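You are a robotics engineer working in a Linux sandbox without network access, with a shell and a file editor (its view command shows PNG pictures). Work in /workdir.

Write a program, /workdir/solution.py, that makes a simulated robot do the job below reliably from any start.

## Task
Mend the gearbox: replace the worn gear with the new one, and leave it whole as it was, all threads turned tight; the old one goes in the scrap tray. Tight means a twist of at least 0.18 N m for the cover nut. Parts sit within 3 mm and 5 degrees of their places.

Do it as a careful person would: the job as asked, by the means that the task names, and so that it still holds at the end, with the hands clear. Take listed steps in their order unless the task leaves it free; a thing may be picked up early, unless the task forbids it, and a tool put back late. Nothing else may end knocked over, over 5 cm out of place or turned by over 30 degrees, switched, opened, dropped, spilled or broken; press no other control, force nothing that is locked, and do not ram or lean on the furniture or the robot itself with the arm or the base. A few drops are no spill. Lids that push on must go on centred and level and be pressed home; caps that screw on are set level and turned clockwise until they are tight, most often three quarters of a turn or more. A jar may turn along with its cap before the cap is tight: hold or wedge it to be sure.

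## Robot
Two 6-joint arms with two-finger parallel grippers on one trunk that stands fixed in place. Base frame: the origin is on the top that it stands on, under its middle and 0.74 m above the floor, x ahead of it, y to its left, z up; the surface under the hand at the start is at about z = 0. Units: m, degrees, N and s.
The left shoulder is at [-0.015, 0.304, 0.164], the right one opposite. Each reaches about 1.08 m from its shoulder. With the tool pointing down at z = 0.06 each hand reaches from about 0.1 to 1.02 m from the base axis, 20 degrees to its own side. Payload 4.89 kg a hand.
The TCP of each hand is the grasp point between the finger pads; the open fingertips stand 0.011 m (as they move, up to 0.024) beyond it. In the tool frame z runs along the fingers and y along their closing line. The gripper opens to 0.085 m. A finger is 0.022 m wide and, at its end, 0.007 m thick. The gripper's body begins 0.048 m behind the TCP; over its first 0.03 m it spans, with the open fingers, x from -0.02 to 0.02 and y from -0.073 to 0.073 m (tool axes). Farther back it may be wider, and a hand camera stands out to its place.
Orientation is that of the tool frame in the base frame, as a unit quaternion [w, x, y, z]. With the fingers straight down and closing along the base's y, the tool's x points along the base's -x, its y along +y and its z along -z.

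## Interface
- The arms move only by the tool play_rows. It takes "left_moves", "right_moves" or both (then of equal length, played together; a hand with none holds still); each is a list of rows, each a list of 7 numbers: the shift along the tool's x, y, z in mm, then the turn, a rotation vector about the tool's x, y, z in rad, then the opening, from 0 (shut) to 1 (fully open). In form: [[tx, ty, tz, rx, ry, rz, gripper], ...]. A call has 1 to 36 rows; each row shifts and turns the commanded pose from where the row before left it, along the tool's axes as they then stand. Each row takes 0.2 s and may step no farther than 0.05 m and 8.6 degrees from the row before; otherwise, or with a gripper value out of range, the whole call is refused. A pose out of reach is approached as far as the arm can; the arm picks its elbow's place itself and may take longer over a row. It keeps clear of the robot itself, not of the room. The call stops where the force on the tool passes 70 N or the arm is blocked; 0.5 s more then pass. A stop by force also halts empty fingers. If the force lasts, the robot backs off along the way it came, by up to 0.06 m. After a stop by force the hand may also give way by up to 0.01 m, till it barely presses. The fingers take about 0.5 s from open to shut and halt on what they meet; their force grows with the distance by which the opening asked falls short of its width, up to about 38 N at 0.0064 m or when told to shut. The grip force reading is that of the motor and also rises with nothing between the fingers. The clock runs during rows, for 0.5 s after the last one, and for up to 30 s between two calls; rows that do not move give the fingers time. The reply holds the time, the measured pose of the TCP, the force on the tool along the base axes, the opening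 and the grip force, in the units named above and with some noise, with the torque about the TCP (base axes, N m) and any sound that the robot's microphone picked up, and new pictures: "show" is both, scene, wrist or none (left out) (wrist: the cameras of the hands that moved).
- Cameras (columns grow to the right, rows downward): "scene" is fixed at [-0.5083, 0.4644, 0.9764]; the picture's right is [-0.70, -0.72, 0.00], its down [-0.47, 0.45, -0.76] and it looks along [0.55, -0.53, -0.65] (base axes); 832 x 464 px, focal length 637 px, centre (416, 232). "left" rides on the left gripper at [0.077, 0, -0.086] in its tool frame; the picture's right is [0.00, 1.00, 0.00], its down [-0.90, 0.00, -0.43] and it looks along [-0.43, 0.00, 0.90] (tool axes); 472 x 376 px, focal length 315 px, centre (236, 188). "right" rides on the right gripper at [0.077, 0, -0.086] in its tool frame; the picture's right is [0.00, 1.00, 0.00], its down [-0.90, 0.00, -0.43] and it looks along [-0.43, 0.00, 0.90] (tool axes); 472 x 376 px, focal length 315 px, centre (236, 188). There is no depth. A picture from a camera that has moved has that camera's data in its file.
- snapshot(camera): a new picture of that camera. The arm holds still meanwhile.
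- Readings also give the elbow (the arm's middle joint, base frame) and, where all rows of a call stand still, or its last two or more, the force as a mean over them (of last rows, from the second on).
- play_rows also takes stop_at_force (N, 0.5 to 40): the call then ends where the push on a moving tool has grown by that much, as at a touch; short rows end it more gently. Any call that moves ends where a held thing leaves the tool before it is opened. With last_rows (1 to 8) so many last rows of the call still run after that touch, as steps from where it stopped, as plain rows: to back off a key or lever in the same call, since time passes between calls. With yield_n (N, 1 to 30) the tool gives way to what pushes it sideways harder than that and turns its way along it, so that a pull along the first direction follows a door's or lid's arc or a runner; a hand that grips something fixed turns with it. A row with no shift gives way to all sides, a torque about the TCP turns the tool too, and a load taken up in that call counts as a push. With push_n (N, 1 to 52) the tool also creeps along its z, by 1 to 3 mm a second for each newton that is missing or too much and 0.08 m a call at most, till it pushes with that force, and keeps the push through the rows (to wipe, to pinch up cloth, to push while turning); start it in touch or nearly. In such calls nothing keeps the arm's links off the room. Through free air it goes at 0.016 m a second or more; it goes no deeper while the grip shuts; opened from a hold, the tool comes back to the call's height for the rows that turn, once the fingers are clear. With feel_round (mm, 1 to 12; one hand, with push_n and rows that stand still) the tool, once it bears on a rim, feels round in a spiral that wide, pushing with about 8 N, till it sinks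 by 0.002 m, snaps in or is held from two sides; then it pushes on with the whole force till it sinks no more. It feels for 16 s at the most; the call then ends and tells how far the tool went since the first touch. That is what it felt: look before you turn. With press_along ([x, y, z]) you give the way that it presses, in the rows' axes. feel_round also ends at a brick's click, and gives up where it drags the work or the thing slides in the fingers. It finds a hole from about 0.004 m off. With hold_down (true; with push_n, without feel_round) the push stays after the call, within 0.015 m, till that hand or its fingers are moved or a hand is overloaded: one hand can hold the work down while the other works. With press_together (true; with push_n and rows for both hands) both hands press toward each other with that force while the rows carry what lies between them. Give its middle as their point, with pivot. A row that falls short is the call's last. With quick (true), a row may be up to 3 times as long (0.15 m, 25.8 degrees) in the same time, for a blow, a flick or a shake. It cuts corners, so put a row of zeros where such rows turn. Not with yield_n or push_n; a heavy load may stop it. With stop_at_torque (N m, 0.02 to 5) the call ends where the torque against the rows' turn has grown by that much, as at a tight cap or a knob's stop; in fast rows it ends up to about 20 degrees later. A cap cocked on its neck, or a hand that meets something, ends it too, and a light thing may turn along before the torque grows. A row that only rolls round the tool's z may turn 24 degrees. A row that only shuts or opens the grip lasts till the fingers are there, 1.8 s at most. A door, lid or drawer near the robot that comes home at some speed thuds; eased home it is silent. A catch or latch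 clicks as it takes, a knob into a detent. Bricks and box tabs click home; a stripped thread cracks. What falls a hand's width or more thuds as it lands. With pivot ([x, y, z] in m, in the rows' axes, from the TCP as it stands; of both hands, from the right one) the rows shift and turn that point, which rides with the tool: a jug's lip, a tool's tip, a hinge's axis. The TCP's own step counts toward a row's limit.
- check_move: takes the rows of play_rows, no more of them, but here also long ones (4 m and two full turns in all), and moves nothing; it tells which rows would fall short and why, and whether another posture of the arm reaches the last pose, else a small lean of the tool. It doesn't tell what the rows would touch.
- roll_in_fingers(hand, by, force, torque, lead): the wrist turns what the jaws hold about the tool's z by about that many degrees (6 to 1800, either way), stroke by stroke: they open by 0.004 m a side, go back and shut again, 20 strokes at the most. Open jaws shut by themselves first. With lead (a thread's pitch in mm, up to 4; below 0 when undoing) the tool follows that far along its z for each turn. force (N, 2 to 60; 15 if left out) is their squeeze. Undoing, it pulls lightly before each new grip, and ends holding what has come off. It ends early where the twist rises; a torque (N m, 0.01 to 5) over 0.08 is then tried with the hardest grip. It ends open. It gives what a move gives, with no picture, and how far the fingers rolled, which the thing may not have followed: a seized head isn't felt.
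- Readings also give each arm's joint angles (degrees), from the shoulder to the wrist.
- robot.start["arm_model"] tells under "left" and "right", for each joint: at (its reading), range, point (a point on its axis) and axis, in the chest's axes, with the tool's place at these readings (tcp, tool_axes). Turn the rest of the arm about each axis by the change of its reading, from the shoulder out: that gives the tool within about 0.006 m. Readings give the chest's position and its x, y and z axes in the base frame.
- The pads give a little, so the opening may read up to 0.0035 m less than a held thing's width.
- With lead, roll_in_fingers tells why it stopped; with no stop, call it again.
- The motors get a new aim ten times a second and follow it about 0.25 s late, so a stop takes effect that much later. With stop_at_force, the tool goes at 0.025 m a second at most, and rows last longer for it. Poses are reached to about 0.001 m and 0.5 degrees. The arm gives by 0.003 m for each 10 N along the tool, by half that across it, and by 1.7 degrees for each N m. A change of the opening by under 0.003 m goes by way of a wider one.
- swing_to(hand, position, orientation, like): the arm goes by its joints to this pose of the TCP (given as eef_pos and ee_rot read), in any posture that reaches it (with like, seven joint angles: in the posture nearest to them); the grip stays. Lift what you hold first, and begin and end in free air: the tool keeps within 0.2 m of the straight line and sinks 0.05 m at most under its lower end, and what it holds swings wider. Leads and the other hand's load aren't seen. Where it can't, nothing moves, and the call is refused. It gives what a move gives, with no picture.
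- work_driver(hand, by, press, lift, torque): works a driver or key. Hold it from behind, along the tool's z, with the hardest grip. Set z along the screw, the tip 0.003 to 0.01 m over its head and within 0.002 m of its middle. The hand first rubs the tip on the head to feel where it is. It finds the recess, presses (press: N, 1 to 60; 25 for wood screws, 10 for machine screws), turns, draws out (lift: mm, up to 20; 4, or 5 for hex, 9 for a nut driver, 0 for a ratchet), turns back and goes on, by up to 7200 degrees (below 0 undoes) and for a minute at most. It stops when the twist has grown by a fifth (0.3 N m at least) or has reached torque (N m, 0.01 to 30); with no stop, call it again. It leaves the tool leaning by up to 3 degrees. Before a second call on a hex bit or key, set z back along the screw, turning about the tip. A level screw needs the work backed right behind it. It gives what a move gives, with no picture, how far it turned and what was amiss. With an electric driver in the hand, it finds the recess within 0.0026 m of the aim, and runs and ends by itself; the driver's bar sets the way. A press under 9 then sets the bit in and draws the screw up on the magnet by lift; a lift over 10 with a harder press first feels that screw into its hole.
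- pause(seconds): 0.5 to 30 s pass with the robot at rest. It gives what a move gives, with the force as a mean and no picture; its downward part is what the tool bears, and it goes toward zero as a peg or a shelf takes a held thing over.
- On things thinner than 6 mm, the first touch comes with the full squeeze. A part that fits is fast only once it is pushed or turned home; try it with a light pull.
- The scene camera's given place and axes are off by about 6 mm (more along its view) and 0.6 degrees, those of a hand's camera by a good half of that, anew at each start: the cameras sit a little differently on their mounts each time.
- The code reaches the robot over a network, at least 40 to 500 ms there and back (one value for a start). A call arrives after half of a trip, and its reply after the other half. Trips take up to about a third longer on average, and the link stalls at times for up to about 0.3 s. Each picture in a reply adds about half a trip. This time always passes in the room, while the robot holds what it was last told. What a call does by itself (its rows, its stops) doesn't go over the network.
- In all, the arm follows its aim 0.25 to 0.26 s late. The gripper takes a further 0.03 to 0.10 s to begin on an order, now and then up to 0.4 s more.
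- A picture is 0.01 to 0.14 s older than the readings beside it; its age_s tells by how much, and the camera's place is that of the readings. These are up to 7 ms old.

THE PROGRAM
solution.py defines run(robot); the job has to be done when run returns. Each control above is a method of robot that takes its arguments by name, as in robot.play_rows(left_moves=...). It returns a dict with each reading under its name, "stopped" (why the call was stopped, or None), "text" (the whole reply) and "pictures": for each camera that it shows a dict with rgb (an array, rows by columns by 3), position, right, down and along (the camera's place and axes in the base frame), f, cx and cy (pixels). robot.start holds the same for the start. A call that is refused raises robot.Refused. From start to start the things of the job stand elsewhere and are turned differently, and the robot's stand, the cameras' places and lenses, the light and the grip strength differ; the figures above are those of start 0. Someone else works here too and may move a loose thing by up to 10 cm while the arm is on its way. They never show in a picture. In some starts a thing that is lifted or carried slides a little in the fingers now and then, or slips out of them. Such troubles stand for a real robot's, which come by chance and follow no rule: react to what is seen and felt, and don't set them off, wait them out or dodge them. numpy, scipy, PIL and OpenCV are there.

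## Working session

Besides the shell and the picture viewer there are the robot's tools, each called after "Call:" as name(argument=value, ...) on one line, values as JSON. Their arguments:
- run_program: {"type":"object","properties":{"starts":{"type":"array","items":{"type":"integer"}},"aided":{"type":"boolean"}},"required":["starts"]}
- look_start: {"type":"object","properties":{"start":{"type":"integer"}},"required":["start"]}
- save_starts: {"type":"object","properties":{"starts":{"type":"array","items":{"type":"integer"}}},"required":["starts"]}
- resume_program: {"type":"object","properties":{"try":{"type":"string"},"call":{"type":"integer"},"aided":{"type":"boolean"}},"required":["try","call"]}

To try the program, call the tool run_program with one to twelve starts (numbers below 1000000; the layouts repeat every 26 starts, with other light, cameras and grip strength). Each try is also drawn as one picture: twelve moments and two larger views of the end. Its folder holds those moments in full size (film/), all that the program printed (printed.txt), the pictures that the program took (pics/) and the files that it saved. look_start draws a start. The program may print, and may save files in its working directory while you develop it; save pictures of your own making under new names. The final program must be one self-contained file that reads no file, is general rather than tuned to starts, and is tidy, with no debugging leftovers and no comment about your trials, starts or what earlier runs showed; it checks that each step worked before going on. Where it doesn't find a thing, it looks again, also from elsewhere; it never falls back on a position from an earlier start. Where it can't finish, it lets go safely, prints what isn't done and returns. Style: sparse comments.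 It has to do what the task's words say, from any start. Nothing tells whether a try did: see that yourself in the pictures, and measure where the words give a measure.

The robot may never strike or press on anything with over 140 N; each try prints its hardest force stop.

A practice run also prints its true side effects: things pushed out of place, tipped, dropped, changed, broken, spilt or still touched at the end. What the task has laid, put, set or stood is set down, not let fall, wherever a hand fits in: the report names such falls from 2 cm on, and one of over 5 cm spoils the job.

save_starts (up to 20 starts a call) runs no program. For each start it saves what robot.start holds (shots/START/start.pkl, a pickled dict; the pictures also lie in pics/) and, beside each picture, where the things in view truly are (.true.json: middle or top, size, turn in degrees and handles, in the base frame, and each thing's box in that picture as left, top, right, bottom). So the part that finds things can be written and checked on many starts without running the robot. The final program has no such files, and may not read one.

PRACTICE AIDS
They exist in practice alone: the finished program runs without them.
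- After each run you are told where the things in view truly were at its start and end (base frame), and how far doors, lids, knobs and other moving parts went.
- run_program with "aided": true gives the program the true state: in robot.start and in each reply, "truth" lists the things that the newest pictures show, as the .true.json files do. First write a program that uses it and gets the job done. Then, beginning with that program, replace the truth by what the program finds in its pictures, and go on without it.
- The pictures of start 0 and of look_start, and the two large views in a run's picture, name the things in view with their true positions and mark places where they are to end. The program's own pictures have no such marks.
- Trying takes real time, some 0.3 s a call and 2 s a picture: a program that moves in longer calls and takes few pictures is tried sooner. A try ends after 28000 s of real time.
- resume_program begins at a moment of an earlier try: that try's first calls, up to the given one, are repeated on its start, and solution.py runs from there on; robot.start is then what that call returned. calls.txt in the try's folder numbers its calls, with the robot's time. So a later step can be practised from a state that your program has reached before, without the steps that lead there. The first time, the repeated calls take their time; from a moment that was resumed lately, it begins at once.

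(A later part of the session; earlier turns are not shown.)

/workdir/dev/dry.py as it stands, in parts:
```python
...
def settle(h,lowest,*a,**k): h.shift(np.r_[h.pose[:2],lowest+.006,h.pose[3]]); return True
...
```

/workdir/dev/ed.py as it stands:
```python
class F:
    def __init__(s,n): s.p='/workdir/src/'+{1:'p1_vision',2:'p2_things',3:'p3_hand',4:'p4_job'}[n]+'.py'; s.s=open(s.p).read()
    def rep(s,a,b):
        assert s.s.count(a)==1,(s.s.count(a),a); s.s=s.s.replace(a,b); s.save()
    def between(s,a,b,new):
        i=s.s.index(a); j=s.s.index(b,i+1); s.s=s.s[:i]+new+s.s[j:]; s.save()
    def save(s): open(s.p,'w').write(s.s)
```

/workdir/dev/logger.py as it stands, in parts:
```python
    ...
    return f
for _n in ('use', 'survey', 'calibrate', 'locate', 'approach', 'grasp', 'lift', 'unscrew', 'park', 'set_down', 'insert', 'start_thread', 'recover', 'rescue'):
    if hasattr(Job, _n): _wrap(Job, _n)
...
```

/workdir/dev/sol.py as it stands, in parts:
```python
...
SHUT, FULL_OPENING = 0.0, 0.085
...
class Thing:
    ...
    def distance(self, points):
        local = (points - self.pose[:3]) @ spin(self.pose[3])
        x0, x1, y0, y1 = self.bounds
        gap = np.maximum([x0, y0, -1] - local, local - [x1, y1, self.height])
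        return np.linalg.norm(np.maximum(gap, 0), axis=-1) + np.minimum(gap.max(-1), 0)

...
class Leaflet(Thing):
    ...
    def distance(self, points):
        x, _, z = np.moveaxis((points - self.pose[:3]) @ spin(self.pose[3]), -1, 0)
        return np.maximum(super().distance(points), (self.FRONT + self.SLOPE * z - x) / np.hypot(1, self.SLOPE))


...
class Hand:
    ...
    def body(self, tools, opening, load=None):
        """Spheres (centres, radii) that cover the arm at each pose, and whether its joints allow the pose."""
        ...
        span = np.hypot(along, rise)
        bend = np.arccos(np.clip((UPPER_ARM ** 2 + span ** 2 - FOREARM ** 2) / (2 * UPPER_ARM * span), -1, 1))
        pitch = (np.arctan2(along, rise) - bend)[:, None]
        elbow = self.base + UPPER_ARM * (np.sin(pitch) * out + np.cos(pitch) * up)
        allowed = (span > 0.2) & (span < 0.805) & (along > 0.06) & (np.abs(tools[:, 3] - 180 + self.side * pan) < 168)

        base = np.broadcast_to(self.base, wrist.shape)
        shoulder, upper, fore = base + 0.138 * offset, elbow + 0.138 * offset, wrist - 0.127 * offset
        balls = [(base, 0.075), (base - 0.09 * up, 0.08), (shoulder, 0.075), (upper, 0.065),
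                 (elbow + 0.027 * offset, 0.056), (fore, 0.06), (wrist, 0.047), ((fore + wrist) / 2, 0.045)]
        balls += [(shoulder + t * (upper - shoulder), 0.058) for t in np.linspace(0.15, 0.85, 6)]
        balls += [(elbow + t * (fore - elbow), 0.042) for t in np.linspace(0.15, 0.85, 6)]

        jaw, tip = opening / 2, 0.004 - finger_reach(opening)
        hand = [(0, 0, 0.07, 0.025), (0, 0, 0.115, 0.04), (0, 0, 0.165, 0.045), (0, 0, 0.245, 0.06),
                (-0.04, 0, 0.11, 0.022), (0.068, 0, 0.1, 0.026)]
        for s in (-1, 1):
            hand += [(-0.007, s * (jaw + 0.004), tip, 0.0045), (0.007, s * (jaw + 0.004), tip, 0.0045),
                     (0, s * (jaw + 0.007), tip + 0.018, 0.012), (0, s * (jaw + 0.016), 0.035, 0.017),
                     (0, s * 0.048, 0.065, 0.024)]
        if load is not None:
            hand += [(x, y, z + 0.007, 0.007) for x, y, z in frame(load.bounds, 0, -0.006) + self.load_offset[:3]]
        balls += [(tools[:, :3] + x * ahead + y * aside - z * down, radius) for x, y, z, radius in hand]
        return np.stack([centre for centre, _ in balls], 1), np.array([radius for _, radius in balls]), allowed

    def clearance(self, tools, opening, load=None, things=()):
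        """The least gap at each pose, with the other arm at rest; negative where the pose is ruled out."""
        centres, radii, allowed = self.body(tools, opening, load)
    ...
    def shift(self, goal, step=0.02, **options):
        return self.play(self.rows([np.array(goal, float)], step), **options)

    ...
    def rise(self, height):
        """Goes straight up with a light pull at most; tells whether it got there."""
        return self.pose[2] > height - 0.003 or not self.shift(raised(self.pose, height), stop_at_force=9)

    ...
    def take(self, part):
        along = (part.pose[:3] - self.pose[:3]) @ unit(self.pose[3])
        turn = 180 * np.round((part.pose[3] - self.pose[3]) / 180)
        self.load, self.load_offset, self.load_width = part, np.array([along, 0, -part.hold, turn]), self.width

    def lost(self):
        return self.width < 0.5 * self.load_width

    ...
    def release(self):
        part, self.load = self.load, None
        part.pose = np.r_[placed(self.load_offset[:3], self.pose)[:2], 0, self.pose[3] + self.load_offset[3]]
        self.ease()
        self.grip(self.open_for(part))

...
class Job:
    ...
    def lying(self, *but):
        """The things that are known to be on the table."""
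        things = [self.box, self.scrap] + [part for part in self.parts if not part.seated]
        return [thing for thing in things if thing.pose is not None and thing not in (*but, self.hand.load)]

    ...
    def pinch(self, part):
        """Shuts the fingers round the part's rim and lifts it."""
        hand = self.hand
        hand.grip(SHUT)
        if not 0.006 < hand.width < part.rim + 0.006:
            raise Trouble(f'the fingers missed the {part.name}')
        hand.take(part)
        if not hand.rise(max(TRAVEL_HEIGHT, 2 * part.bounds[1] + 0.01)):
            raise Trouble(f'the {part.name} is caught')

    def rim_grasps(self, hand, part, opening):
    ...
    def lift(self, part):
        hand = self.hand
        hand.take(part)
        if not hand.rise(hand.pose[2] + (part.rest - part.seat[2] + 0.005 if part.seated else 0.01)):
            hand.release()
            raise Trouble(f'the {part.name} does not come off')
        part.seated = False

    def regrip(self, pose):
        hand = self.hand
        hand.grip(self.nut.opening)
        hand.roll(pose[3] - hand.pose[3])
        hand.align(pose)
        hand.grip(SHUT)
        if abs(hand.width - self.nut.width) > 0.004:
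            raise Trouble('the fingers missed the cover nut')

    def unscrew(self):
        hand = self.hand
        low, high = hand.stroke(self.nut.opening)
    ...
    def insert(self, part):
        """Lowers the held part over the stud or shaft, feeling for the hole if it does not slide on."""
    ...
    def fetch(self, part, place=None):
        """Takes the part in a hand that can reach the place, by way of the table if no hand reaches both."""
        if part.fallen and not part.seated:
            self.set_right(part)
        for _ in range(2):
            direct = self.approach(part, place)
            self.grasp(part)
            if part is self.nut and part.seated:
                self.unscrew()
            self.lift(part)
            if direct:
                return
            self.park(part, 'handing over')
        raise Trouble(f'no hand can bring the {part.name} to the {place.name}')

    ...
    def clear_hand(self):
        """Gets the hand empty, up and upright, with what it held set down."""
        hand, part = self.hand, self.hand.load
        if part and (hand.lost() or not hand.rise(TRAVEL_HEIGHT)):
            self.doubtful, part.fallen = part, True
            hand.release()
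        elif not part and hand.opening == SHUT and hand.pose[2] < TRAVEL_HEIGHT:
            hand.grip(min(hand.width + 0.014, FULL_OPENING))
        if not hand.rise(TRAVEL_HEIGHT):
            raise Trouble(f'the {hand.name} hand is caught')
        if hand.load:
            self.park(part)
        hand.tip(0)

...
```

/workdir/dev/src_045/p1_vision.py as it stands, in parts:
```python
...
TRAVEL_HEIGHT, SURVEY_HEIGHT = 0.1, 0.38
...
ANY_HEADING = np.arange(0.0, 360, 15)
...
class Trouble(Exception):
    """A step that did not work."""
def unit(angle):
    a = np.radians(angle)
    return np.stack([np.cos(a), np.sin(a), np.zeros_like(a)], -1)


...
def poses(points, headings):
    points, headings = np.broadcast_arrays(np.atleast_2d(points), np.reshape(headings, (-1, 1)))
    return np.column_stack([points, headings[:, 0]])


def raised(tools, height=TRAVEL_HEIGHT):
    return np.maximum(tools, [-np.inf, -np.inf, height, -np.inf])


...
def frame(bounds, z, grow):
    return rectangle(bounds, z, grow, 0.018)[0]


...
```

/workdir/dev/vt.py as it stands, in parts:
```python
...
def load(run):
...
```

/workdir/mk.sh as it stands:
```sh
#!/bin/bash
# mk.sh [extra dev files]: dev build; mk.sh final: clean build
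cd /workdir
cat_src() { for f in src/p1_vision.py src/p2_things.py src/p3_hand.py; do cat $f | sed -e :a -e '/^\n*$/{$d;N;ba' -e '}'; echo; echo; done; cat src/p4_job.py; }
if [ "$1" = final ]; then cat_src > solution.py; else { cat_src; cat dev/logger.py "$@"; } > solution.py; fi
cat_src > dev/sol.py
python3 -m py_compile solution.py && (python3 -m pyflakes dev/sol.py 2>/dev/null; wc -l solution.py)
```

```bash
cd /workdir; ls -t dev | head -40 | tr '\n' ' '; echo; grep -l "states" dev/*.py | tr '\n' ' '; echo; cat $(grep -l "states" dev/m*.py | xargs ls -t | head -1); cat dev/dry3.py | head -60; grep -n -E "STEP|park|set_down|measure cover " runs/048_start298/trace.txt | cut -c1-120; sed -n 205,252p runs/046_start298/calls.txt | tr '\n' ';'
```

```text
sol.py m_probe.py src_045 final_045.py m_fake.py t55.py a.png final_039.py src_039 m8.py dry3.py t54.py mx.py mr.py m7.py b.png src_035 src_034 m6.py t53.py m5.py dry.py dry2.py src_031 m4.py src_028 t52.py t51.py t50.py src_028pre dry1.py lay2.pkl t45.py t46.py t44.py t43.py src_027 logger.py t42.py t40.py 
dev/logger.py dev/mkres.py dev/t15.py dev/t18.py dev/t42.py dev/t45.py dev/vt.py 
"""mkres.py RUN CALL: writes dev/mr.py, which resumes with the job state of the step that this call is in."""
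import sys,pickle,base64,zlib
run,call=sys.argv[1],int(sys.argv[2])
d=pickle.load(open(f'/workdir/runs/{run}/log.pkl','rb'))
k=max(i for i,s in enumerate(d['states']) if s[0]<=call)
blob=base64.b64encode(zlib.compress(pickle.dumps((k,d['states'][k][3],{x:d['start'][x] for x in ('arm_model','chest position')})))).decode()
open('/workdir/dev/mr.py','w').write(f'''
import base64 as _b, zlib as _z
_K, _ST, _S0 = _pk.loads(_z.decompress(_b.b64decode("{blob}")))
_init = Job.__init__
def __init(self, rb):
    rb.start = {{**_S0, **rb.start}}; rb.n = {call}; _init(self, rb)
Job.__init__ = __init
def main(j):
    st = _ST
    j.hands.sort(key=lambda h: h.pose[2]); j.bare = st['bare']; j.undone = st['undone']
    for h in j.hands:
        vars(h.camera).update(st['cams'][h.name]); h.span = st['opening'][h.name][1]; h.resting = h.pose[2] > .6
    for t in (j.leaflet, j.box, j.scrap, *j.parts):
        t.pose, se = st['things'][t.name]
        if se is not None: t.seated = se
    if 'prepare' in globals(): prepare(j)
    att, n = Job.attempt, [0]
    def attempt(self, step, *a):
        n[0] += 1
        if n[0] > _K + globals().get('STEPS', 99): raise SystemError('enough')
        if n[0] > _K: return att(self, step, *a)
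    Job.attempt = attempt
    j.run()
''')
print(k,d['states'][k][:3])
"""Share of shifted places from which a parked part cannot be got back: dry3.py FIRST LAST"""
import sys
src=open('/workdir/dev/dry.py').read().split("if __name__")[0].replace("if np.hypot(*pts[:,:2].T).min()<.06 or min","if min")
sys.argv[3:5]=['0','0']
exec(src)
_g2=Job.grasp
def grasp(j,part):
    if not part.seated:
        home,rng=part.pose.copy(),np.random.default_rng(1); n=[0,0,0]
        for k in range(150):
            p=np.r_[home[:2]+rng.uniform(.04,.09)*unit(rng.uniform(0,360))[:2],0,home[3]]
            if not spot_free(part,p): continue
            part.pose=p
            if max(j.options(h,part,None)[1].max() for h in j.hands)>0: n[0]+=1
            elif np.hypot(*p[:2])>.058 and any(j.rim_grasps(h.leaning(l),part,part.rim+.02) for l in (0,18,35) for h in j.hands): n[1]+=1
            else: n[2]+=1
            if sum(n)>=40: break
        part.pose=home; W.log.append((part.name,home,np.array(n)/max(sum(n),1)))
    _g2(j,part)
Job.grasp=grasp
if __name__=='__main__':
    with Pool(2) as p: R=p.map(one,range(int(sys.argv[1]),int(sys.argv[2])),1)
    P=builtins.print; A={}
    for r in R:
        E=[l for l in r[5] if isinstance(l,tuple)]
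        for e in E: A.setdefault(e[0],[]).append(e[2])
        P(r[0]%26,r[1],r[4],' '.join('%s(%.0f,%.0f) %.0f/%.0f'%(e[0][:7].replace(' ',''),*e[1][:2]*1e3,*e[2][1:]*100) for e in E))
    for k,v in A.items(): P(k,len(v),np.mean(v,0)*100)
    P('rows',np.mean([r[4] for r in R]))
1:== STEP get_ready after call 0 clock 0
7:== STEP check_cameras after call 5 clock 8.5
55:== STEP take_off cover nut after call 40 clock 94.0
123:park cover nut
124:set_down cover nut 
131:== STEP take_off cover after call 108 clock 223.9
147:park cover
148:set_down cover 
155:== STEP take_off idler after call 125 clock 262.0
176:park idler
177:set_down idler 
184:== STEP discard worn gear after call 147 clock 303.8
204:set_down worn gear 
223:== STEP put_on new gear after call 174 clock 352.1
266:== STEP put_on idler after call 205 clock 410.1
309:== STEP put_on cover after call 235 clock 463.4
325:  > measure cover True [  40.3 -205.4    0.   240. ]
353:== STEP put_on cover nut after call 267 clock 520.4
365:  > measure cover nut True [ 258.3 -113.7    0.   270.1]
389:== STEP tighten cover nut after call 291 clock 563.4
205 398.7 s play_rows;206 399.2 s check_move;207 401.6 s play_rows;208 404.0 s check_move;209 406.6 s play_rows;210 407.2 s check_move;211 408.7 s play_rows;212 409.2 s check_move;213 410.6 s play_rows;214 413.7 s play_rows;215 414.7 s play_rows;216 415.7 s play_rows;217 418.0 s play_rows;218 419.4 s play_rows;219 420.4 s play_rows;220 421.5 s play_rows;221 422.8 s play_rows;222 424.0 s play_rows;223 424.3 s check_move;224 428.7 s play_rows;225 429.7 s play_rows;226 433.2 s play_rows;227 436.8 s play_rows;228 438.8 s play_rows;229 439.8 s play_rows;230 441.1 s play_rows;231 441.4 s check_move;232 444.8 s play_rows;233 445.4 s check_move;234 446.6 s play_rows;235 447.2 s check_move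;236 449.6 s play_rows;237 451.7 s check_move;238 453.3 s play_rows;239 456.8 s play_rows;240 460.2 s play_rows;241 460.5 s check_move;242 463.5 s play_rows;243 464.0 s check_move;244 467.4 s play_rows;245 471.1 s play_rows;246 472.1 s play_rows;247 473.9 s play_rows;248 475.2 s play_rows;249 479.0 s play_rows;250 479.4 s check_move;251 482.8 s play_rows;252 483.4 s check_move;
```

```bash
cd /workdir && python3 dev/mkres.py 048_start298 249 && echo "STEPS = 1" > dev/m_one.py && ./mk.sh dev/mr.py dev/m_one.py
```

```text
8 (235, 'put_on', ['cover'])
1589 solution.py
```

Call:
resume_program(try="046_start298", call=249, aided=true)

```text
start 298: the program ran to its end; ended at 749 s after 120 calls; force stops 0; side effects: none; picture: runs/049_start298/film.png
truly, at the start (base frame, m): gearbox housing middle [0.182, -0.015, 0.029], turned -109.0 degrees; new gear middle [0.15, 0.207, 0.013], turned -153.0 degrees; gearbox cover middle [0.176, -0.032, 0.04], turned -109.0 degrees; cover nut middle [0.176, -0.032, 0.054], turned -109.0 degrees; scrap tray top [0.191, -0.246, 0.004], turned -68.0 degrees; gearbox leaflet middle [0.457, 0.017, 0.133], turned -98.0 degrees; red jack plug middle [0.538, -0.431, 0.006], turned -90.0 degrees; red patch lead middle [0.385, -0.43, 0.003]; green jack plug middle [0.538, -0.459, 0.006], turned -90.0 degrees; green patch lead middle [0.385, -0.46, 0.003]; white jack plug middle [0.538, 0.411, 0.006], turned -90.0 degrees; yellow jack plug middle [0.538, 0.441, 0.006], turned -90.0 degrees; white patch lead middle [0.385, 0.41, 0.003]; red jack plug middle [0.232, -0.431, 0.006], turned -90.0 degrees; blue jack plug middle [0.538, 0.471, 0.006], turned -90.0 degrees; scrap tray middle [0.191, -0.246,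 0.006], turned -68.0 degrees
truly, at the end (base frame, m): gearbox housing middle [0.181, -0.014, 0.029], turned -109.0 degrees; new gear middle [0.249, -0.062, 0.014], turned -7.0 degrees; idler gear middle [0.26, -0.034, 0.007], turned -27.0 degrees; gearbox cover middle [0.039, -0.206, 0.008], turned -120.0 degrees; cover nut middle [0.246, -0.1, 0.007], turned -157.0 degrees; worn gear middle [0.19, -0.247, 0.013], turned -105.0 degrees; scrap tray top [0.191, -0.246, 0.004], turned -68.0 degrees; scrap tray middle [0.191, -0.246, 0.006], turned -68.0 degrees; red jack plug middle [0.232, -0.431, 0.006], turned -90.0 degrees; green jack plug middle [0.232, -0.459, 0.006], turned -90.0 degrees; spares tray middle [0.189, 0.187, 0.006], turned -85.0 degrees; red patch lead middle [0.385, -0.43, 0.003]; gearbox leaflet middle [0.457, 0.017, 0.133], turned -98.0 degrees; green patch lead middle [0.385, -0.46, 0.003]
Trouble: the cover is caught.
Trouble: the cover is caught.
Trouble: the cover is caught.
Trouble: the cover is caught.
Trouble: the cover is caught.
Trouble: the cover is caught.
Not done: put on the cover; put on the cover nut; tighten the cover nut.
clock 749.0 calls 369 cpu 17
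```

```bash
cd /workdir && sed -n 1,62p runs/049_start298/trace.txt | cut -c1-260; sed -n 309,335p runs/048_start298/trace.txt | cut -c1-200
```

```text
== STEP put_on cover after call 249 clock 0
locate gearbox
   #251 476s l r11 show=wrist [126.8 -26.1 139.3] az-18.5 t0.3 F [0.4, 0.1, 0.1] T 0.0 w85.4 
    outline 1.00
  > measure gearbox True [175.1 -31.4   0.  250.8] err [-0.1 -0.4] -0.2
approach cover gearbox
   #253 483s l r26 show=wrist [160.8 -59.5 378.8] az174.0 t0.4 F [0.1, -0.4, -0.3] T 0.04 w0.1 
    match 0.94
  > spot leaflet True [160.  64.   0. 351.] err [-3.4  5.7] -1.0
locate cover
   #255 487s l r9 show=wrist [  90.5 -231.7  108.1] az150.0 t0.5 F [0.5, 0.2, 0.1] T 0.01 w85.3 
    outline 0.00
    match 0.75
  > spot cover True [  44.4 -254.5    0.   236.9] err [23.4 36.5] -3.1
    outline 0.00
  > measure cover False [  44.4 -254.5    0.   236.9] err [23.4 36.5] -3.1
   #257 493s l r24 show=wrist [  -4.6 -223.6  107.5] az-33.1 t0.2 F [0.0, 0.6, -0.4] T 0.02 w85.3 
    outline 0.00
    match 0.80
  > spot cover True [  26.4 -288.5    0.   242.9] err [5.4 2.5] 2.9
    outline 0.97
  > measure cover True [  20.9 -291.     0.   239.7] err [-0.1  0. ] -0.3
   #259 496s l r4 show=wrist [  -5.9 -236.1  107.8] az-56.2 t0.3 F [-0.2, 0.0, -0.8] T -0.01 w85.3 
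    outline 0.98
  > measure cover True [  20.9 -291.3    0.   239.8] err [-0.1 -0.3] -0.2
locate cover
   #261 497s l r2 show=wrist [  -6.8 -235.4  108.9] az-56.1 t0.4 F [0.3, 0.3, 0.4] T 0.0 w85.3 
    outline 1.00
  > measure cover True [  20.8 -291.2    0.   239.7] err [-0.2 -0.2] -0.3
rescue cover
use left
   #263 502s l r17  [  35.7 -266.1   99.1] az59.2 t0.3 F [-0.6, -0.3, 0.1] T 0.03 w76.5 
   #264 506s l r5 stop_at=4 [  34.7 -266.3   14.3] az60.2 t0.3 F [-0.6, -0.4, 3.7] T 0.04 w76.5 
   #265 507s l r1  [  35.9 -266.4   20.2] az60.2 t0.4 F [0.6, -0.6, 0.4] T 0.0 w76.5 
   #266 509s l r2  [  35.5 -266.6   20.4] az60.3 t0.3 F [0.12, 0.1, 1.92] T -0.07 w56.1 
   #267 511s l r7 stop_at=9 [  35.7 -264.7   41.1] az60.3 t0.4 F [0.7, -0.5, -0.1] T 0.02 w56.1 stopped in row 2 (left hand): the force on the tool changed by as much as was asked; the commanded pose now lies on the row's line, as far along as th
!! Trouble: the cover is caught.
recover
   #268 513s l r3 stop_at=9 [  35.9 -264.7   43. ] az60.3 t0.3 F [-0.8, -0.4, -1.0] T -0.01 w56.1 stopped in row 1 (left hand): the force on the tool changed by as much as was asked; the commanded pose now lies on the row's line, as far along as th
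   #269 514s l r2  [  36.  -264.6   42.8] az60.3 t0.2 F [0.16, 0.05, -0.16] T -0.04 w70.0 
   #270 517s l r3 stop_at=9 [  35.9 -264.2   99.1] az60.3 t0.3 F [0.0, 0.2, 0.3] T -0.03 w70.0 
locate cover
   #272 522s l r19 show=wrist [  -6.1 -235.   108.7] az-55.9 t0.3 F [0.1, -0.4, 0.0] T 0.02 w84.7 
    outline 1.00
  > measure cover True [  21.6 -288.7    0.   240.1] err [-0.4  0.3] 0.1
locate gearbox
   #274 525s l r7 show=wrist [125.4 -24.2 139.5] az-19.2 t0.3 F [0.7, 0.2, 0.8] T -0.02 w85.1 
    outline 1.00
  > measure gearbox True [175.5 -31.4   0.  250.6] err [ 0.4 -0.4] -0.4
approach cover 
   #276 531s l r25 show=wrist [158.8 -61.4 379.9] az171.1 t0.5 F [-0.1, 0.6, 0.2] T 0.0 w0.0 
    match 0.96
  > spot leaflet True [160.  64.   0. 351.] err [-3.4  5.7] -1.0
locate cover
   #278 540s l r30 show=wrist [  -6.2 -234.3  107.6] az-56.0 t0.4 F [-0.1, 0.0, -0.2] T -0.01 w85.1 
    outline 0.99
  > measure cover True [  21.5 -288.7    0.   240.2] err [-0.5  0.3] 0.2
locate cover
   #280 542s l r2 show=wrist [  -6.6 -233.8  107.9] az-55.8 t0.3 F [0.5, -0.9, -0.8] T 0.0 w85.1 
    outline 0.99
  > measure cover True [  21.4 -288.7    0.   240.1] err [-0.6  0.3] 0.1
rescue cover
== STEP put_on cover after call 235 clock 463.4
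locate gearbox
   #237 465s r r2 show=wrist [222.7 -38.3 140.8] az175.0 t0.1 F [0.0, 0.6, -0.6] T 0.03 w85.2 
    outline 1.00
  > measure gearbox True [175.2 -31.    0.  251.9]
approach cover gearbox
   #239 468s r r8 show=wrist [157.4  58.4 380.5] az173.8 t0.3 F [0.3, -0.6, 0.1] T 0.0 w0.0 
    match 0.95
  > spot leaflet True [164.  54.   0. 354.]
use left
   #241 472s r r4  [271.6   0.7 418.5] az179.8 t0.1 F [-0.3, -0.7, -0.1] T 0.02 w85.2 
   #242 475s r r13  [  -8.9 -159.4  707.9] az-179.7 t0.2 F [-0.2, -0.6, 0.3] T 0.0 w85.2 
locate cover
   #243 479s l r13  [268.8  -0.2 416.7] az180.0 t0.5 F [-0.8, 0.1, 0.1] T 0.0 w84.6 
   #245 482s l r11 show=wrist [  94.  -232.9  108.5] az150.1 t0.4 F [-1.1, 0.2, 0.7] T 0.02 w84.6 
    outline 1.00
  > measure cover True [  40.3 -205.4    0.   240. ]
   #247 486s l r13  [  39.7 -207.    99.5] az-120.3 t0.4 F [-0.1, 0.5, -0.7] T -0.01 w70.0 
grasp cover
   #248 490s l r4 stop_at=6 [  39.8 -204.7   25.8] az-120.3 t0.3 F [-0.9, 0.4, 1.1] T 0.02 w70.0 
   #249 491s l r1  [  40.  -204.6   23.4] az-120.3 t0.1 F [0.5, -0.5, 0.6] T -0.01 w70.0 
   #250 492s l r1  [  40.2 -206.1   23.5] az-120.3 t0.4 F [-0.9, -0.3, 0.6] T -0.02 w70.0 
   #251 493s l r1  [  40.2 -205.1   23.3] az-120.3 t0.2 F [-0.5, 0.6, -1.0] T 0.02 w70.0 
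   #252 495s l r2  [  40.2 -205.2   23.4] az-120.3 t0.2 F [0.06, -0.03, 0.09] T -0.04 w55.9 
lift cover
   #253 496s l r1 stop_at=9 [  40.4 -205.1   32.8] az-120.3 t0.2 F [0.0, 0.5, -0.3] T -0.01 w55.9 
insert cover
```

```bash
cd /workdir && grep -A1 -B1 "is caught" runs/049_start298/trace.txt | grep stop_at | cut -c1-100 && python3 - <<'E'
import sys; sys.path.insert(0,'dev')
from ed import F
h=F(3)
h.rep("""        if load is not None:
            hand += [(x, y, z + 0.007, 0.007) for x, y, z in frame(load.bounds, 0, -0.006) + self.load_offset[:3]]
        balls += [(tools[:, :3] + x * ahead + y * aside - z * down, radius) for x, y, z, radius in hand]
""","""        balls += [(tools[:, :3] + x * ahead + y * aside - z * down, radius) for x, y, z, radius in hand]
        if load is not None:
            edge, level = frame(load.bounds, 0.007, -0.006) + self.load_offset[:3], unit(tools[:, 3])
            balls += [(tools[:, :3] + x * level + y * aside + z * up, 0.007) for x, y, z in edge]
""")
j=F(4)
j.rep("""        hand.take(part)
        if not hand.rise(max(TRAVEL_HEIGHT, 2 * part.bounds[1] + 0.01)):
            raise Trouble(f'the {part.name} is caught')
""","""        self.lift(part)
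        if not hand.rise(max(TRAVEL_HEIGHT, 2 * part.bounds[1] + 0.01)):
            raise Trouble(f'the {part.name} is caught')
""")
j.rep("""            raise Trouble(f'the {part.name} does not come off')
        part.seated = False
""","""            raise Trouble(f'the {part.name} does not come off')
        if not part.seated:
            self.draw_out(part)
        part.seated = False

    def draw_out(self, part):
        \"\"\"Carries the part just over the table, if need be, to where nothing is above it.\"\"\"
        hand = self.hand
        tools = hand.pose + poses(np.vstack([length * unit(ANY_HEADING) for length in np.arange(0, 0.1, 0.01)]), 0)
        above = np.min([hand.clearance(raised(tools, z), hand.width, part) for z in (0.06, TRAVEL_HEIGHT, 0.15)], 0)
        free = (above > 0.003) & (hand.clearance(tools, hand.width, part, self.lying()) > 0)
        if above[0] < 0 and free.any():
            hand.shift(tools[np.argmax(free)], stop_at_force=6)
""")
j.rep("""            self.doubtful, part.fallen = part, True
            hand.release()
""","""            self.doubtful, part.fallen = part, True
            if not hand.lost():
                hand.settle(part.hold - 0.014)
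            hand.release()
""")
E
sed -n 76,100p src/p1_vision.py; sed -i "s/'recover', 'rescue'):/'recover', 'rescue', 'draw_out'):/" dev/logger.py; ./mk.sh dev/mr.py dev/m_one.py; cat dev/dry.py
```

```text
   #267 511s l r7 stop_at=9 [  35.7 -264.7   41.1] az60.3 t0.4 F [0.7, -0.5, -0.1] T 0.02 w56.1 stop
   #286 556s l r7 stop_at=9 [  37.6 -262.7   43.3] az60.4 t0.6 F [0.3, 0.2, -0.4] T 0.0 w55.8 stoppe
   #305 600s l r7 stop_at=9 [  42.2 -265.1   43.8] az53.1 t0.6 F [-0.1, -0.6, 0.5] T -0.02 w56.0 sto
   #324 645s l r7 stop_at=9 [  41.2 -264.9   42.3] az53.7 t0.5 F [0.0, -1.0, 0.9] T 0.02 w55.9 stopp
   #343 688s l r7 stop_at=9 [  42.5 -269.1   42.3] az49.3 t0.6 F [0.3, 1.0, -0.8] T -0.02 w56.2 stop
   #362 733s l r7 stop_at=9 [  55.4 -246.8   57.1] az47.2 t0.9 F [-6.6, 10.8, 1.7] T -1.16 w55.9 sto
   #363 736s l r3 stop_at=9 [  55.  -246.4   98.2] az47.8 t0.7 F [-4.8, 6.6, -3.0] T -0.75 w56.8 
def circle(radius, z=0.0, count=16):
    """Points on a circle, and their outward normals."""
    normals = unit(np.arange(count) * 360 / count)
    return radius * normals + [0, 0, z], normals


def rectangle(bounds, z=0.0, grow=0.0, step=0.003):
    """Points on a rectangle's sides, and their outward normals."""
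    x0, x1, y0, y1 = np.add(bounds, [-grow, grow, -grow, grow])
    xs, ys = (np.linspace(a, b, 2 * round((b - a) / step) + 1)[1::2] for a, b in ((x0, x1), (y0, y1)))
    sides = [grid([x1], ys, z), grid(xs, [y1], z), grid([x0], ys, z), grid(xs, [y0], z)]
    normals = [np.tile(unit(90 * i), (len(side), 1)) for i, side in enumerate(sides)]
    return np.vstack(sides), np.vstack(normals)


def frame(bounds, z, grow):
    return rectangle(bounds, z, grow, 0.018)[0]


def finger_reach(width):
    return np.interp(width, [0.026, 0.04, 0.056, 0.069, 0.085], [0.024, 0.023, 0.02, 0.0167, 0.011])


# ---------------------------------------------------------------- pictures

1603 solution.py
"""Kinematic dry run of the planner: dry.py FIRST LAST [p_move p_drop]"""
import sys
exec(open('/workdir/dev/vt.py').read())
from multiprocessing import Pool
import builtins, traceback
LAY=pickle.load(open('/workdir/dev/lay2.pkl','rb'))
PM,PD=(map(float,sys.argv[3:5]) if len(sys.argv)>4 else (.15,.05))
W=types.SimpleNamespace()
def print(*a): W.log.append(' '.join(map(str,a)))
def spot_free(part,c):
    j=W.j; rim=frame(part.bounds,0,0) if part is j.cover else circle(part.bounds[1])[0]; pts=placed(np.vstack([rim,[0,0,0]]),c)
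    if not W.table[tuple(np.clip(np.round((c[:2]-[MAP_X[0],MAP_Y[0]])/MAP_STEP).astype(int),0,[len(MAP_X)-1,len(MAP_Y)-1]))]: return False
    if np.hypot(*pts[:,:2].T).min()<.06 or min(np.hypot(*(pts[:,:2]-h.base[:2]).T).min() for h in j.hands)<.085: return False
    for t in (j.leaflet,j.box,j.scrap,*j.parts):
        if t is not part and not (t in j.parts and W.seated[t.name]):
            t2=copy.copy(t); t2.pose=W.pose[t.name]
            if t2.distance(pts).min()<.001: return False
    return True
def scatter(part,c,lo,hi):
    for k in range(300):
        p=np.r_[c[:2]+W.rng.uniform(lo,hi+k*.0003)*unit(W.rng.uniform(0,360))[:2],0,c[3]+W.rng.uniform(-25,25)]
        if spot_free(part,p): W.pose[part.name]=p; return
class Rb:
    Refused=KeyError
    def __init__(s,st): s.start=st; s.L=dict(st); s.rows=0
    def check_move(s,**k): return {'text':''}
    def play_rows(s,**k):
        n='left' if 'left_moves' in k else 'right'; L=s.L=dict(s.L); q=L[n+'_ee_rot']; R=Rotation.from_quat([*q[1:],q[0]]); p=np.array(L[n+'_eef_pos']); h=next(h for h in W.j.hands if h.name==n)
        T=[]; rows=k[n+'_moves']; assert 1<=len(rows)<=36; drop=W.rng.integers(len(rows)) if W.held and len(rows)>5 and p[2]<.3 and W.rng.random()<PD else -1
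        for i,r in enumerate(rows):
            assert np.linalg.norm(r[:3])<=50.01 and (np.linalg.norm(r[3:6])<=.15 or np.abs(r[3:5]).max()==0),r
            p=p+R.apply(np.array(r[:3])/1e3); R=R*Rotation.from_rotvec(r[3:6]); s.rows+=1; M=R.as_matrix(); T.append(np.r_[p,np.degrees(np.arctan2(M[1,0],M[0,0]))])
            if i==drop and p[2]>.06: scatter(W.held,T[-1],0,.04); print('drop',W.held.name,mm(W.pose[W.held.name])); W.held=None; break
        w=r[6]*.085
        if w==0 and not W.held and p[2]<.095:
            for part in W.j.parts[::-1]:
                if apart(p,W.pose[part.name])<(.08 if part is W.j.cover and W.rim else .03 if W.rim else .012) and part is W.want: W.held=part; W.seated[part.name]=False; W.turn=W.pose[part.name][3]-T[-1][3]; W.off=(W.pose[part.name][:3]-p)@unit(T[-1][3])
        if W.held and w>0:
            W.pose[W.held.name]=np.r_[(p+W.off*unit(T[-1][3]))[:2],0,T[-1][3]+W.turn]; W.seated[W.held.name]=apart(p,W.held.seat_pose(W.j.box))<.004; W.held=None
        L[n+'_gripper_width']=W.held.width-.001 if W.held else w; L[n+'_eef_pos']=p; q=R.as_quat(); L[n+'_ee_rot']=[q[3],*q[:3]]; L['stopped']=None; L[n+'_force']=[0,0,0]
        if h.lean==0:
            C,r,_=h.body(np.array(T),L[n+'_gripper_width']); t2=copy.copy(W.j.leaflet); t2.pose=W.pose['leaflet']; G=(t2.distance(C)-r)[:,2:]
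            if G.min()<W.gap and W.j.leaflet.pose is not None: W.gap=G.min(); W.where=(n,mm(T[G.min(1).argmin()]),G.min(0).argmin()+2,[f.name for f in traceback.extract_stack() if f.filename=='<string>'][2:])
        return L
class V:
    def __init__(s,h): s.heading=h.pose[3]
    def hide(s,c): pass
Hand.view=lambda h:V(h)
Camera.learn_wood=lambda c,v:None
def top_view(*a): return W.bare.astype(float),np.ones(W.bare.shape)
def spot(t,views,span=.43,near=False,least=.6):
    p=W.pose[t.name]
    if near and apart(p,t.pose)>span: return False
    t.pose=p*[1,1,0,1]+W.rng.normal(0,1,4)*[.003,.003,0,.6]; t.score=.9; return True
def measure(t,view):
    p=W.pose[t.name]
    if apart(p,t.pose)>.06: return False
    t.pose=p*[1,1,0,1]+W.rng.normal(0,1,4)*[.0004,.0004,0,.3]; return True
for c in (Thing,Cover): c.spot=spot
for c in (Thing,Tray,Gear,Cover,Nut): c.measure=measure
for c in (Nut,Cover,Gear): c.in_seat=lambda t,v,b:W.seated[t.name]
def fit_outline(v,o,p,*a,**k): return W.pose['gearbox'].copy(),1
def settle(h,lowest,*a,**k): h.shift(np.r_[h.pose[:2],lowest+.006,h.pose[3]]); return True
Hand.settle=settle
def strokes(j):
    lo,hi=j.hand.stroke(j.nut.opening); W.stroke=min(W.stroke,hi-lo); j.hand.roll(W.rng.choice([lo,hi])-j.hand.pose[3])
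Job.unscrew=Job.start_thread=strokes
def tighten(j,nut):
    j.approach(nut,None); j.hand.lower(np.r_[nut.pose[:3]+[0,0,nut.hold+.009],j.hand.pose[3]]); strokes(j); j.locate(j.box)
Job.tighten=tighten; Job.upright=lambda j,p:True
_g,_r,_b=Job.grasp,Job.rescue,Hand.back_out
def grasp(j,part):
    W.want=part; W.rim=False
    if not part.seated and W.rng.random()<PM and part.name not in W.moved:
        W.moved.add(part.name); scatter(part,W.pose[part.name],.03,.1); print('moved',part.name,mm(W.pose[part.name]))
    _g(j,part)
def rescue(j,part,*a,**k): W.want=part; W.rim=True; print('rescue',part.name); _r(j,part,*a,**k)
def back_out(h):
    r=_b(h)
    if r: print('backed out')
    return r
Job.grasp,Job.rescue,Hand.back_out=grasp,rescue,back_out
def one(seed):
    rng=np.random.default_rng(seed); s=seed%26; st,tr,bare=LAY[s][rng.integers(len(LAY[s]))]
    rb=Rb(st); j=Job(rb); vars(W).update(j=j,rng=rng,bare=bare,table=grey_closing(bare,36),log=[],held=None,want=None,rim=False,gap=1,stroke=999,moved=set())
    W.pose={t.name:tpose(t,tr) for t in (j.leaflet,j.box,j.scrap,j.new)}; W.seated={p.name:p.seated for p in j.parts}
    j.box.pose=W.pose['gearbox']
    for p in j.parts[:4]: W.pose[p.name]=p.seat_pose(j.box)
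    j.box.pose=None
    if rng.random()<.6:
        for h in j.hands: h.span=abs(h.base[1])+.088
    if rng.random()<.4:
        gr=j.get_ready; j.get_ready=lambda:(gr(),j.use(j.hand.other))
    try: j.run()
    except Exception: print(traceback.format_exc()[-600:])
    return seed,'mended' in W.log[-1],W.gap,W.stroke,rb.rows,W.log,W.where
if __name__=='__main__':
    with Pool(2) as p: R=p.map(one,range(int(sys.argv[1]),int(sys.argv[2])),1)
    P=builtins.print; pickle.dump(R,open('/tmp/dry.pkl','wb'))
    P('ok',sum(r[1] for r in R),'of',len(R),'least gaps',np.sort([r[2]*1e3 for r in R])[:6],'strokes',np.sort([r[3] for r in R])[:4],'rows',np.percentile([r[4] for r in R],[50,100]),
      *[f'{k}: {sum(k in l for r in R for l in r[5])}' for k in ('moved','drop','rescue','backed','no free','out of reach')])
    for r in sorted(R,key=lambda r:r[2])[:4]: P('gap %.0f'%(r[2]*1e3),r[0],r[0]%26,*r[6])
    for r in [r for r in R if not r[1]][:12]:
        P(r[0],r[0]%26,' | '.join(l[:60 if 'Traceback' not in l and 'File' not in l else 700] for i,l in enumerate(r[5]) if l not in r[5][max(i-2,0):i] and 'Not done' not in l)[-520:])
```

Call:
resume_program(try="046_start298", call=249, aided=true)

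```text
start 298: the program ran to its end; ended at 576 s after 50 calls; force stops 0; side effects: none; picture: runs/050_start298/film.png
truly, at the start (base frame, m): gearbox housing middle [0.182, -0.015, 0.029], turned -109.0 degrees; new gear middle [0.15, 0.207, 0.013], turned -153.0 degrees; gearbox cover middle [0.176, -0.032, 0.04], turned -109.0 degrees; cover nut middle [0.176, -0.032, 0.054], turned -109.0 degrees; scrap tray top [0.191, -0.246, 0.004], turned -68.0 degrees; gearbox leaflet middle [0.457, 0.017, 0.133], turned -98.0 degrees; red jack plug middle [0.538, -0.431, 0.006], turned -90.0 degrees; red patch lead middle [0.385, -0.43, 0.003]; green jack plug middle [0.538, -0.459, 0.006], turned -90.0 degrees; green patch lead middle [0.385, -0.46, 0.003]; white jack plug middle [0.538, 0.411, 0.006], turned -90.0 degrees; yellow jack plug middle [0.538, 0.441, 0.006], turned -90.0 degrees; white patch lead middle [0.385, 0.41, 0.003]; red jack plug middle [0.232, -0.431, 0.006], turned -90.0 degrees; blue jack plug middle [0.538, 0.471, 0.006], turned -90.0 degrees; scrap tray middle [0.191, -0.246, 0.006], turned -68.0 degrees
truly, at the end (base frame, m): gearbox housing middle [0.181, -0.014, 0.029], turned -109.0 degrees; new gear middle [0.249, -0.062, 0.014], turned -7.0 degrees; idler gear middle [0.26, -0.034, 0.007], turned -27.0 degrees; gearbox cover middle [0.175, -0.031, 0.04], turned -109.0 degrees; cover nut middle [0.246, -0.1, 0.007], turned -157.0 degrees; worn gear middle [0.19, -0.247, 0.013], turned -105.0 degrees; scrap tray top [0.191, -0.246, 0.004], turned -68.0 degrees; spares tray middle [0.189, 0.187, 0.006], turned -85.0 degrees; scrap tray middle [0.191, -0.246, 0.006], turned -68.0 degrees; gearbox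 leaflet middle [0.457, 0.017, 0.133], turned -98.0 degrees; red jack plug middle [0.232, -0.431, 0.006], turned -90.0 degrees
Trouble: the cover is caught.
Traceback (most recent call last):
  File "solution.py", line 1567, in run
    try: main(Job(rb))
         ~~~~^^^^^^^^^
  File "solution.py", line 1602, in main
    j.run()
    ~~~~~^^
  File "solution.py", line 1475, in run
    self.attempt(*steps[0][1:])
    ~~~~~~~~~~~~^^^^^^^^^^^^^^^
  File "solution.py", line 1599, in attempt
    if n[0] > _K + globals().get('STEPS', 99): raise SystemError('enough')
                                               ^^^^^^^^^^^^^^^^^^^^^^^^^^^
SystemError: enough

clock 576.1 calls 299 cpu 9
```

```bash
cd /workdir && sed -n 26,100p runs/050_start298/trace.txt | cut -c1-200; sed -n '/#362/,+12p' runs/049_start298/trace.txt | cut -c1-200
```

```text
locate cover
   #261 498s l r2 show=wrist [  -6.8 -236.4  108.9] az-56.1 t0.0 F [-0.7, -0.3, 0.0] T 0.02 w84.9 
    outline 0.98
  > measure cover True [  20.8 -291.2    0.   239.8] err [-0.2 -0.2] -0.2
rescue cover
use left
   #263 503s l r17  [  35.8 -265.    99.1] az59.5 t0.2 F [-0.1, -0.4, -0.1] T 0.0 w75.7 
   #264 507s l r5 stop_at=4 [  35.9 -267.3   14.4] az59.9 t0.2 F [0.2, 1.3, 2.2] T 0.03 w75.7 
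   #265 508s l r1  [  35.7 -267.1   19.6] az59.9 t0.3 F [-0.4, 0.0, 0.3] T 0.01 w75.7 
   #266 510s l r2  [  35.7 -267.1   20. ] az59.9 t0.2 F [0.14, -0.03, 0.61] T 0.02 w56.1 
lift cover
   #267 511s l r1 stop_at=9 [  35.9 -266.    30.4] az59.9 t0.4 F [0.7, 1.0, -0.9] T 0.02 w56.1 
draw_out cover
   #268 513s l r2 stop_at=6 [  44.1 -237.6   29.2] az59.9 t0.3 F [-0.6, -0.1, -0.7] T 0.01 w56.1 
   #269 516s l r6 stop_at=9 [  40.4 -236.8   56. ] az58.2 t0.8 F [-5.6, 3.3, 1.0] T -0.64 w56.1 stopped in row 2 (left hand): the force on the tool changed by as much as was asked; the commanded pose 
!! Trouble: the cover is caught.
recover
   #270 518s l r3 stop_at=9 [  41.6 -235.4   97.1] az58.6 t0.4 F [-4.5, 3.3, -3.3] T -0.61 w56.6 
park cover
set_down cover 
   #272 523s l r9  [  41.4 -177.9  101. ] az91.5 t1.0 F [0.6, 0.7, -0.8] T 0.02 w56.6 
   #273 526s l r4 stop_at=6 [  39.5 -176.3   35.2] az89.8 t0.4 F [-0.3, 0.2, -0.6] T 0.01 w56.6 
   #274 530s l r14 push_n=4.0 [  39.7 -176.9   30.9] az89.8 t0.9 F [0.03, 0.2, 2.44] T -0.01 w56.6 
   #275 531s l r1  [  40.5 -176.2   31.8] az89.8 t0.4 F [-1.2, -0.1, 2.1] T -0.04 w56.6 
   #276 532s l r2  [  40.6 -176.1   31.3] az89.8 t0.4 F [-0.1, -0.1, 0.54] T -0.06 w71.3 
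locate gearbox
   #278 536s l r13 show=wrist [217.3 -56.2 140.9] az160.9 t0.1 F [-0.6, -1.3, -0.5] T 0.0 w85.0 
    outline 0.87
  > measure gearbox True [175.7 -31.7   0.  250.7] err [ 0.5 -0.7] -0.3
approach cover gearbox
   #280 539s l r7 show=wrist [160.3 -59.  380.2] az174.0 t0.3 F [0.9, -1.1, 0.1] T 0.02 w0.0 
    match 0.94
  > spot leaflet True [166.  50.   0. 354.] err [ 2.6 -8.3] 2.0
locate cover
   #282 544s l r9 show=wrist [  99.6 -207.3  105.2] az179.7 t0.4 F [0.5, 0.1, -0.7] T -0.02 w85.4 
    outline 0.98
  > measure cover True [  40.7 -204.9    0.   269.2] err [0.7 0.1] 0.2
   #284 548s l r13  [  38.3 -205.4  102.2] az89.0 t0.1 F [-0.3, -0.7, 0.0] T -0.01 w70.2 
grasp cover
   #285 552s l r4 stop_at=6 [  39.  -204.6   26.5] az89.1 t0.1 F [0.2, -0.3, -0.1] T 0.01 w70.2 
   #286 553s l r1  [  41.4 -205.4   23.5] az89.1 t0.2 F [-0.6, -1.2, -0.4] T 0.0 w70.2 
   #287 554s l r1  [  40.3 -204.9   23.3] az89.1 t0.1 F [0.4, -1.1, 0.2] T -0.03 w70.2 
   #288 555s l r2  [  41.  -204.6   23.2] az89.1 t0.4 F [-0.13, 0.08, 1.5] T 0.04 w56.2 
lift cover
   #289 556s l r1 stop_at=9 [  40.2 -204.5   32.5] az89.1 t0.2 F [-0.5, 0.4, -0.5] T -0.02 w56.2 
draw_out cover
insert cover
   #291 561s l r16  [177.7 -33.9  99.7] az70.6 t0.3 F [0.2, -1.0, 0.0] T -0.01 w56.2 
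   #292 563s l r2 stop_at=6 [175.2 -30.5  77. ] az70.7 t0.3 F [0.1, -0.6, -0.1] T -0.03 w56.2 
   #293 564s l r1  [175.7 -31.6  75.3] az70.6 t0.3 F [0.9, -0.3, -0.9] T -0.01 w56.2 
   #294 567s l r14 push_n=4.0,yield_n=1 [175.6 -31.7  59.3] az70.7 t0.4 F [-0.47, 0.27, 0.53] T 0.04 w56.2 
   #295 570s l r8 push_n=4.0,yield_n=1 [175.2 -31.5  59.3] az70.7 t0.4 F [-0.47, 0.58, 3.46] T 0.02 w56.2 
   #296 571s l r1  [175.3 -31.5  59.4] az70.7 t0.4 F [0.2, 0.2, 1.0] T -0.01 w56.2 
   #297 572s l r2  [174.4 -30.9  59.3] az70.7 t0.4 F [-0.1, -0.25, 0.35] T 0.02 w70.4 
locate gearbox
   #299 576s l r15 show=wrist [117.2 -21.4 139.8] az-19.2 t0.2 F [-0.1, -0.7, -0.5] T -0.04 w85.3 
    outline 0.99
  > measure gearbox True [174.5 -31.2   0.  250.7] err [-0.7 -0.2] -0.3
    outline 0.99
  > in_seat cover True
!! Traceback (most recent call last):
  File "solution.py", line 1567, in run
    try: main(Job(rb))
         ~~~~^^^^^^^^^
  File "solution.py", line 1602, in main
    j.run()
    ~~~~~^^
  File "solution.py", line 1475, in run
    self.attempt(*steps[0][1:])
    ~~~~~~~~~~~~^^^^^^^^^^^^^^^
  File "solution.py", line 1599, in attempt
    if n[0] > _K + globals().get('STEPS', 99): raise SystemError('enough')
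                                               ^^^^^^^^^^^^^^^^^^^^^^^^^^^
SystemError: enough

   #362 733s l r7 stop_at=9 [  55.4 -246.8   57.1] az47.2 t0.9 F [-6.6, 10.8, 1.7] T -1.16 w55.9 stopped in row 3 (left hand): the force on the tool changed by as much as was asked; the commanded pose
!! Trouble: the cover is caught.
   #363 736s l r3 stop_at=9 [  55.  -246.4   98.2] az47.8 t0.7 F [-4.8, 6.6, -3.0] T -0.75 w56.8 
park cover
set_down cover 
   #365 740s l r9  [  68.8 -158.3   98.1] az61.6 t1.2 F [-0.1, 0.0, -0.2] T -0.01 w56.8 
   #366 743s l r4 stop_at=6 [  68.  -158.    37.2] az60.2 t1.2 F [-0.2, -0.1, 4.3] T -0.01 w56.3 
   #367 747s l r14 push_n=4.0 [  67.8 -158.2   36.2] az60.1 t1.1 F [0.21, 0.57, 3.5] T -0.07 w56.3 
   #368 748s l r1  [  67.  -157.8   37.6] az60.2 t0.4 F [0.2, -0.3, 1.5] T 0.04 w56.3 
   #369 749s l r2  [  67.3 -157.    36.5] az60.3 t0.2 F [0.04, -0.34, 0.43] T -0.02 w69.7 
!! Not done: put on the cover; put on the cover nut; tighten the cover nut.
!! clock 749.0 calls 369 cpu 17
```

```bash
cd /workdir && python3 - <<'E'
import sys; sys.path.insert(0,'dev')
from ed import F
h=F(3)
h.rep("(base - 0.09 * up, 0.08)","(base - 0.09 * up, 0.088)")
j=F(4)
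j.between("    def draw_out(self, part):","    def regrip(self, pose):",'''    def draw_out(self, part):
        """Carries the part just over the table, if need be, away from the other arm's base and shoulder."""
        hand = self.hand
        shifts = poses(np.vstack([length * unit(ANY_HEADING) for length in np.arange(0, 0.11, 0.01)]), 0)
        posts = hand.other.body(hand.other.rest[None], FULL_OPENING)[0][0, 1:3] * [1, 1, 0]
        gaps = np.minimum(part.distance(posts - shifts[:, None, :3]).min(1), 0.12)
        free = hand.clearance(hand.pose + shifts, hand.width, part, self.lying()) > 0
        best = np.argmax(gaps * free)
        if gaps[best] > gaps[0]:
            hand.shift(hand.pose + shifts[best], stop_at_force=6)

''')
E
./mk.sh dev/mr.py dev/m_one.py; export OMP_NUM_THREADS=1; time timeout 550 python3 dev/dry.py 0 26 .6 .05
```

```text
1605 solution.py
ok 26 of 26 least gaps [ 5.8  7.4  8.6 13.6 13.7 19.2] strokes [320. 320. 320. 320.] rows [1219.5 1766. ] moved: 61 drop: 14 rescue: 5 backed: 2 no free: 0 out of reach: 0
gap 6 17 17 left [283.5  34.2  27.   30. ] 32 ['put_on', 'fetch', 'grasp', 'align', 'shift', 'play']
gap 7 3 3 right [344.7  -8.4  27.  -30. ] 27 ['put_on', 'fetch', 'grasp', 'align', 'shift', 'play']
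gap 9 15 15 right [299.7 -93.8  23.  -93.7] 26 ['put_on', 'fetch', 'grasp', 'align', 'shift', 'play']
gap 14 24 24 right [303.4 -27.4  34.   60. ] 32 ['put_on', 'fetch', 'grasp', 'shift', 'play']
real	1m50.819s
user	3m30.705s
sys	0m5.244s
```

Call:
resume_program(try="046_start298", call=249, aided=true)

```text
start 298: the program ran to its end; ended at 573 s after 46 calls; force stops 0; side effects: none; picture: runs/051_start298/film.png
truly, at the start (base frame, m): gearbox housing middle [0.182, -0.015, 0.029], turned -109.0 degrees; new gear middle [0.15, 0.207, 0.013], turned -153.0 degrees; gearbox cover middle [0.176, -0.032, 0.04], turned -109.0 degrees; cover nut middle [0.176, -0.032, 0.054], turned -109.0 degrees; scrap tray top [0.191, -0.246, 0.004], turned -68.0 degrees; gearbox leaflet middle [0.457, 0.017, 0.133], turned -98.0 degrees; red jack plug middle [0.538, -0.431, 0.006], turned -90.0 degrees; red patch lead middle [0.385, -0.43, 0.003]; green jack plug middle [0.538, -0.459, 0.006], turned -90.0 degrees; green patch lead middle [0.385, -0.46, 0.003]; white jack plug middle [0.538, 0.411, 0.006], turned -90.0 degrees; yellow jack plug middle [0.538, 0.441, 0.006], turned -90.0 degrees; white patch lead middle [0.385, 0.41, 0.003]; red jack plug middle [0.232, -0.431, 0.006], turned -90.0 degrees; blue jack plug middle [0.538, 0.471, 0.006], turned -90.0 degrees; scrap tray middle [0.191, -0.246, 0.006], turned -68.0 degrees
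truly, at the end (base frame, m): gearbox housing middle [0.181, -0.014, 0.029], turned -109.0 degrees; new gear middle [0.249, -0.062, 0.014], turned -7.0 degrees; idler gear middle [0.26, -0.034, 0.007], turned -27.0 degrees; gearbox cover middle [0.176, -0.031, 0.04], turned -109.0 degrees; cover nut middle [0.246, -0.1, 0.007], turned -157.0 degrees; worn gear middle [0.19, -0.247, 0.013], turned -105.0 degrees; scrap tray top [0.191, -0.246, 0.004], turned -68.0 degrees; scrap tray middle [0.191, -0.246, 0.006], turned -68.0 degrees; gearbox leaflet middle [0.457, 0.017, 0.133], turned -98.0 degrees; spares tray middle [0.189, 0.187, 0.006], turned -85.0 degrees; red jack plug middle [0.232, -0.431, 0.006], turned -90.0 degrees; green jack plug middle [0.232, -0.459, 0.006], turned -90.0 degrees; red patch lead middle [0.385, -0.43, 0.003]
Traceback (most recent call last):
  File "solution.py", line 1569, in run
    try: main(Job(rb))
         ~~~~^^^^^^^^^
  File "solution.py", line 1604, in main
    j.run()
    ~~~~~^^
  File "solution.py", line 1477, in run
    self.attempt(*steps[0][1:])
    ~~~~~~~~~~~~^^^^^^^^^^^^^^^
  File "solution.py", line 1601, in attempt
    if n[0] > _K + globals().get('STEPS', 99): raise SystemError('enough')
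                                               ^^^^^^^^^^^^^^^^^^^^^^^^^^^
SystemError: enough

clock 572.8 calls 295 cpu 5
```

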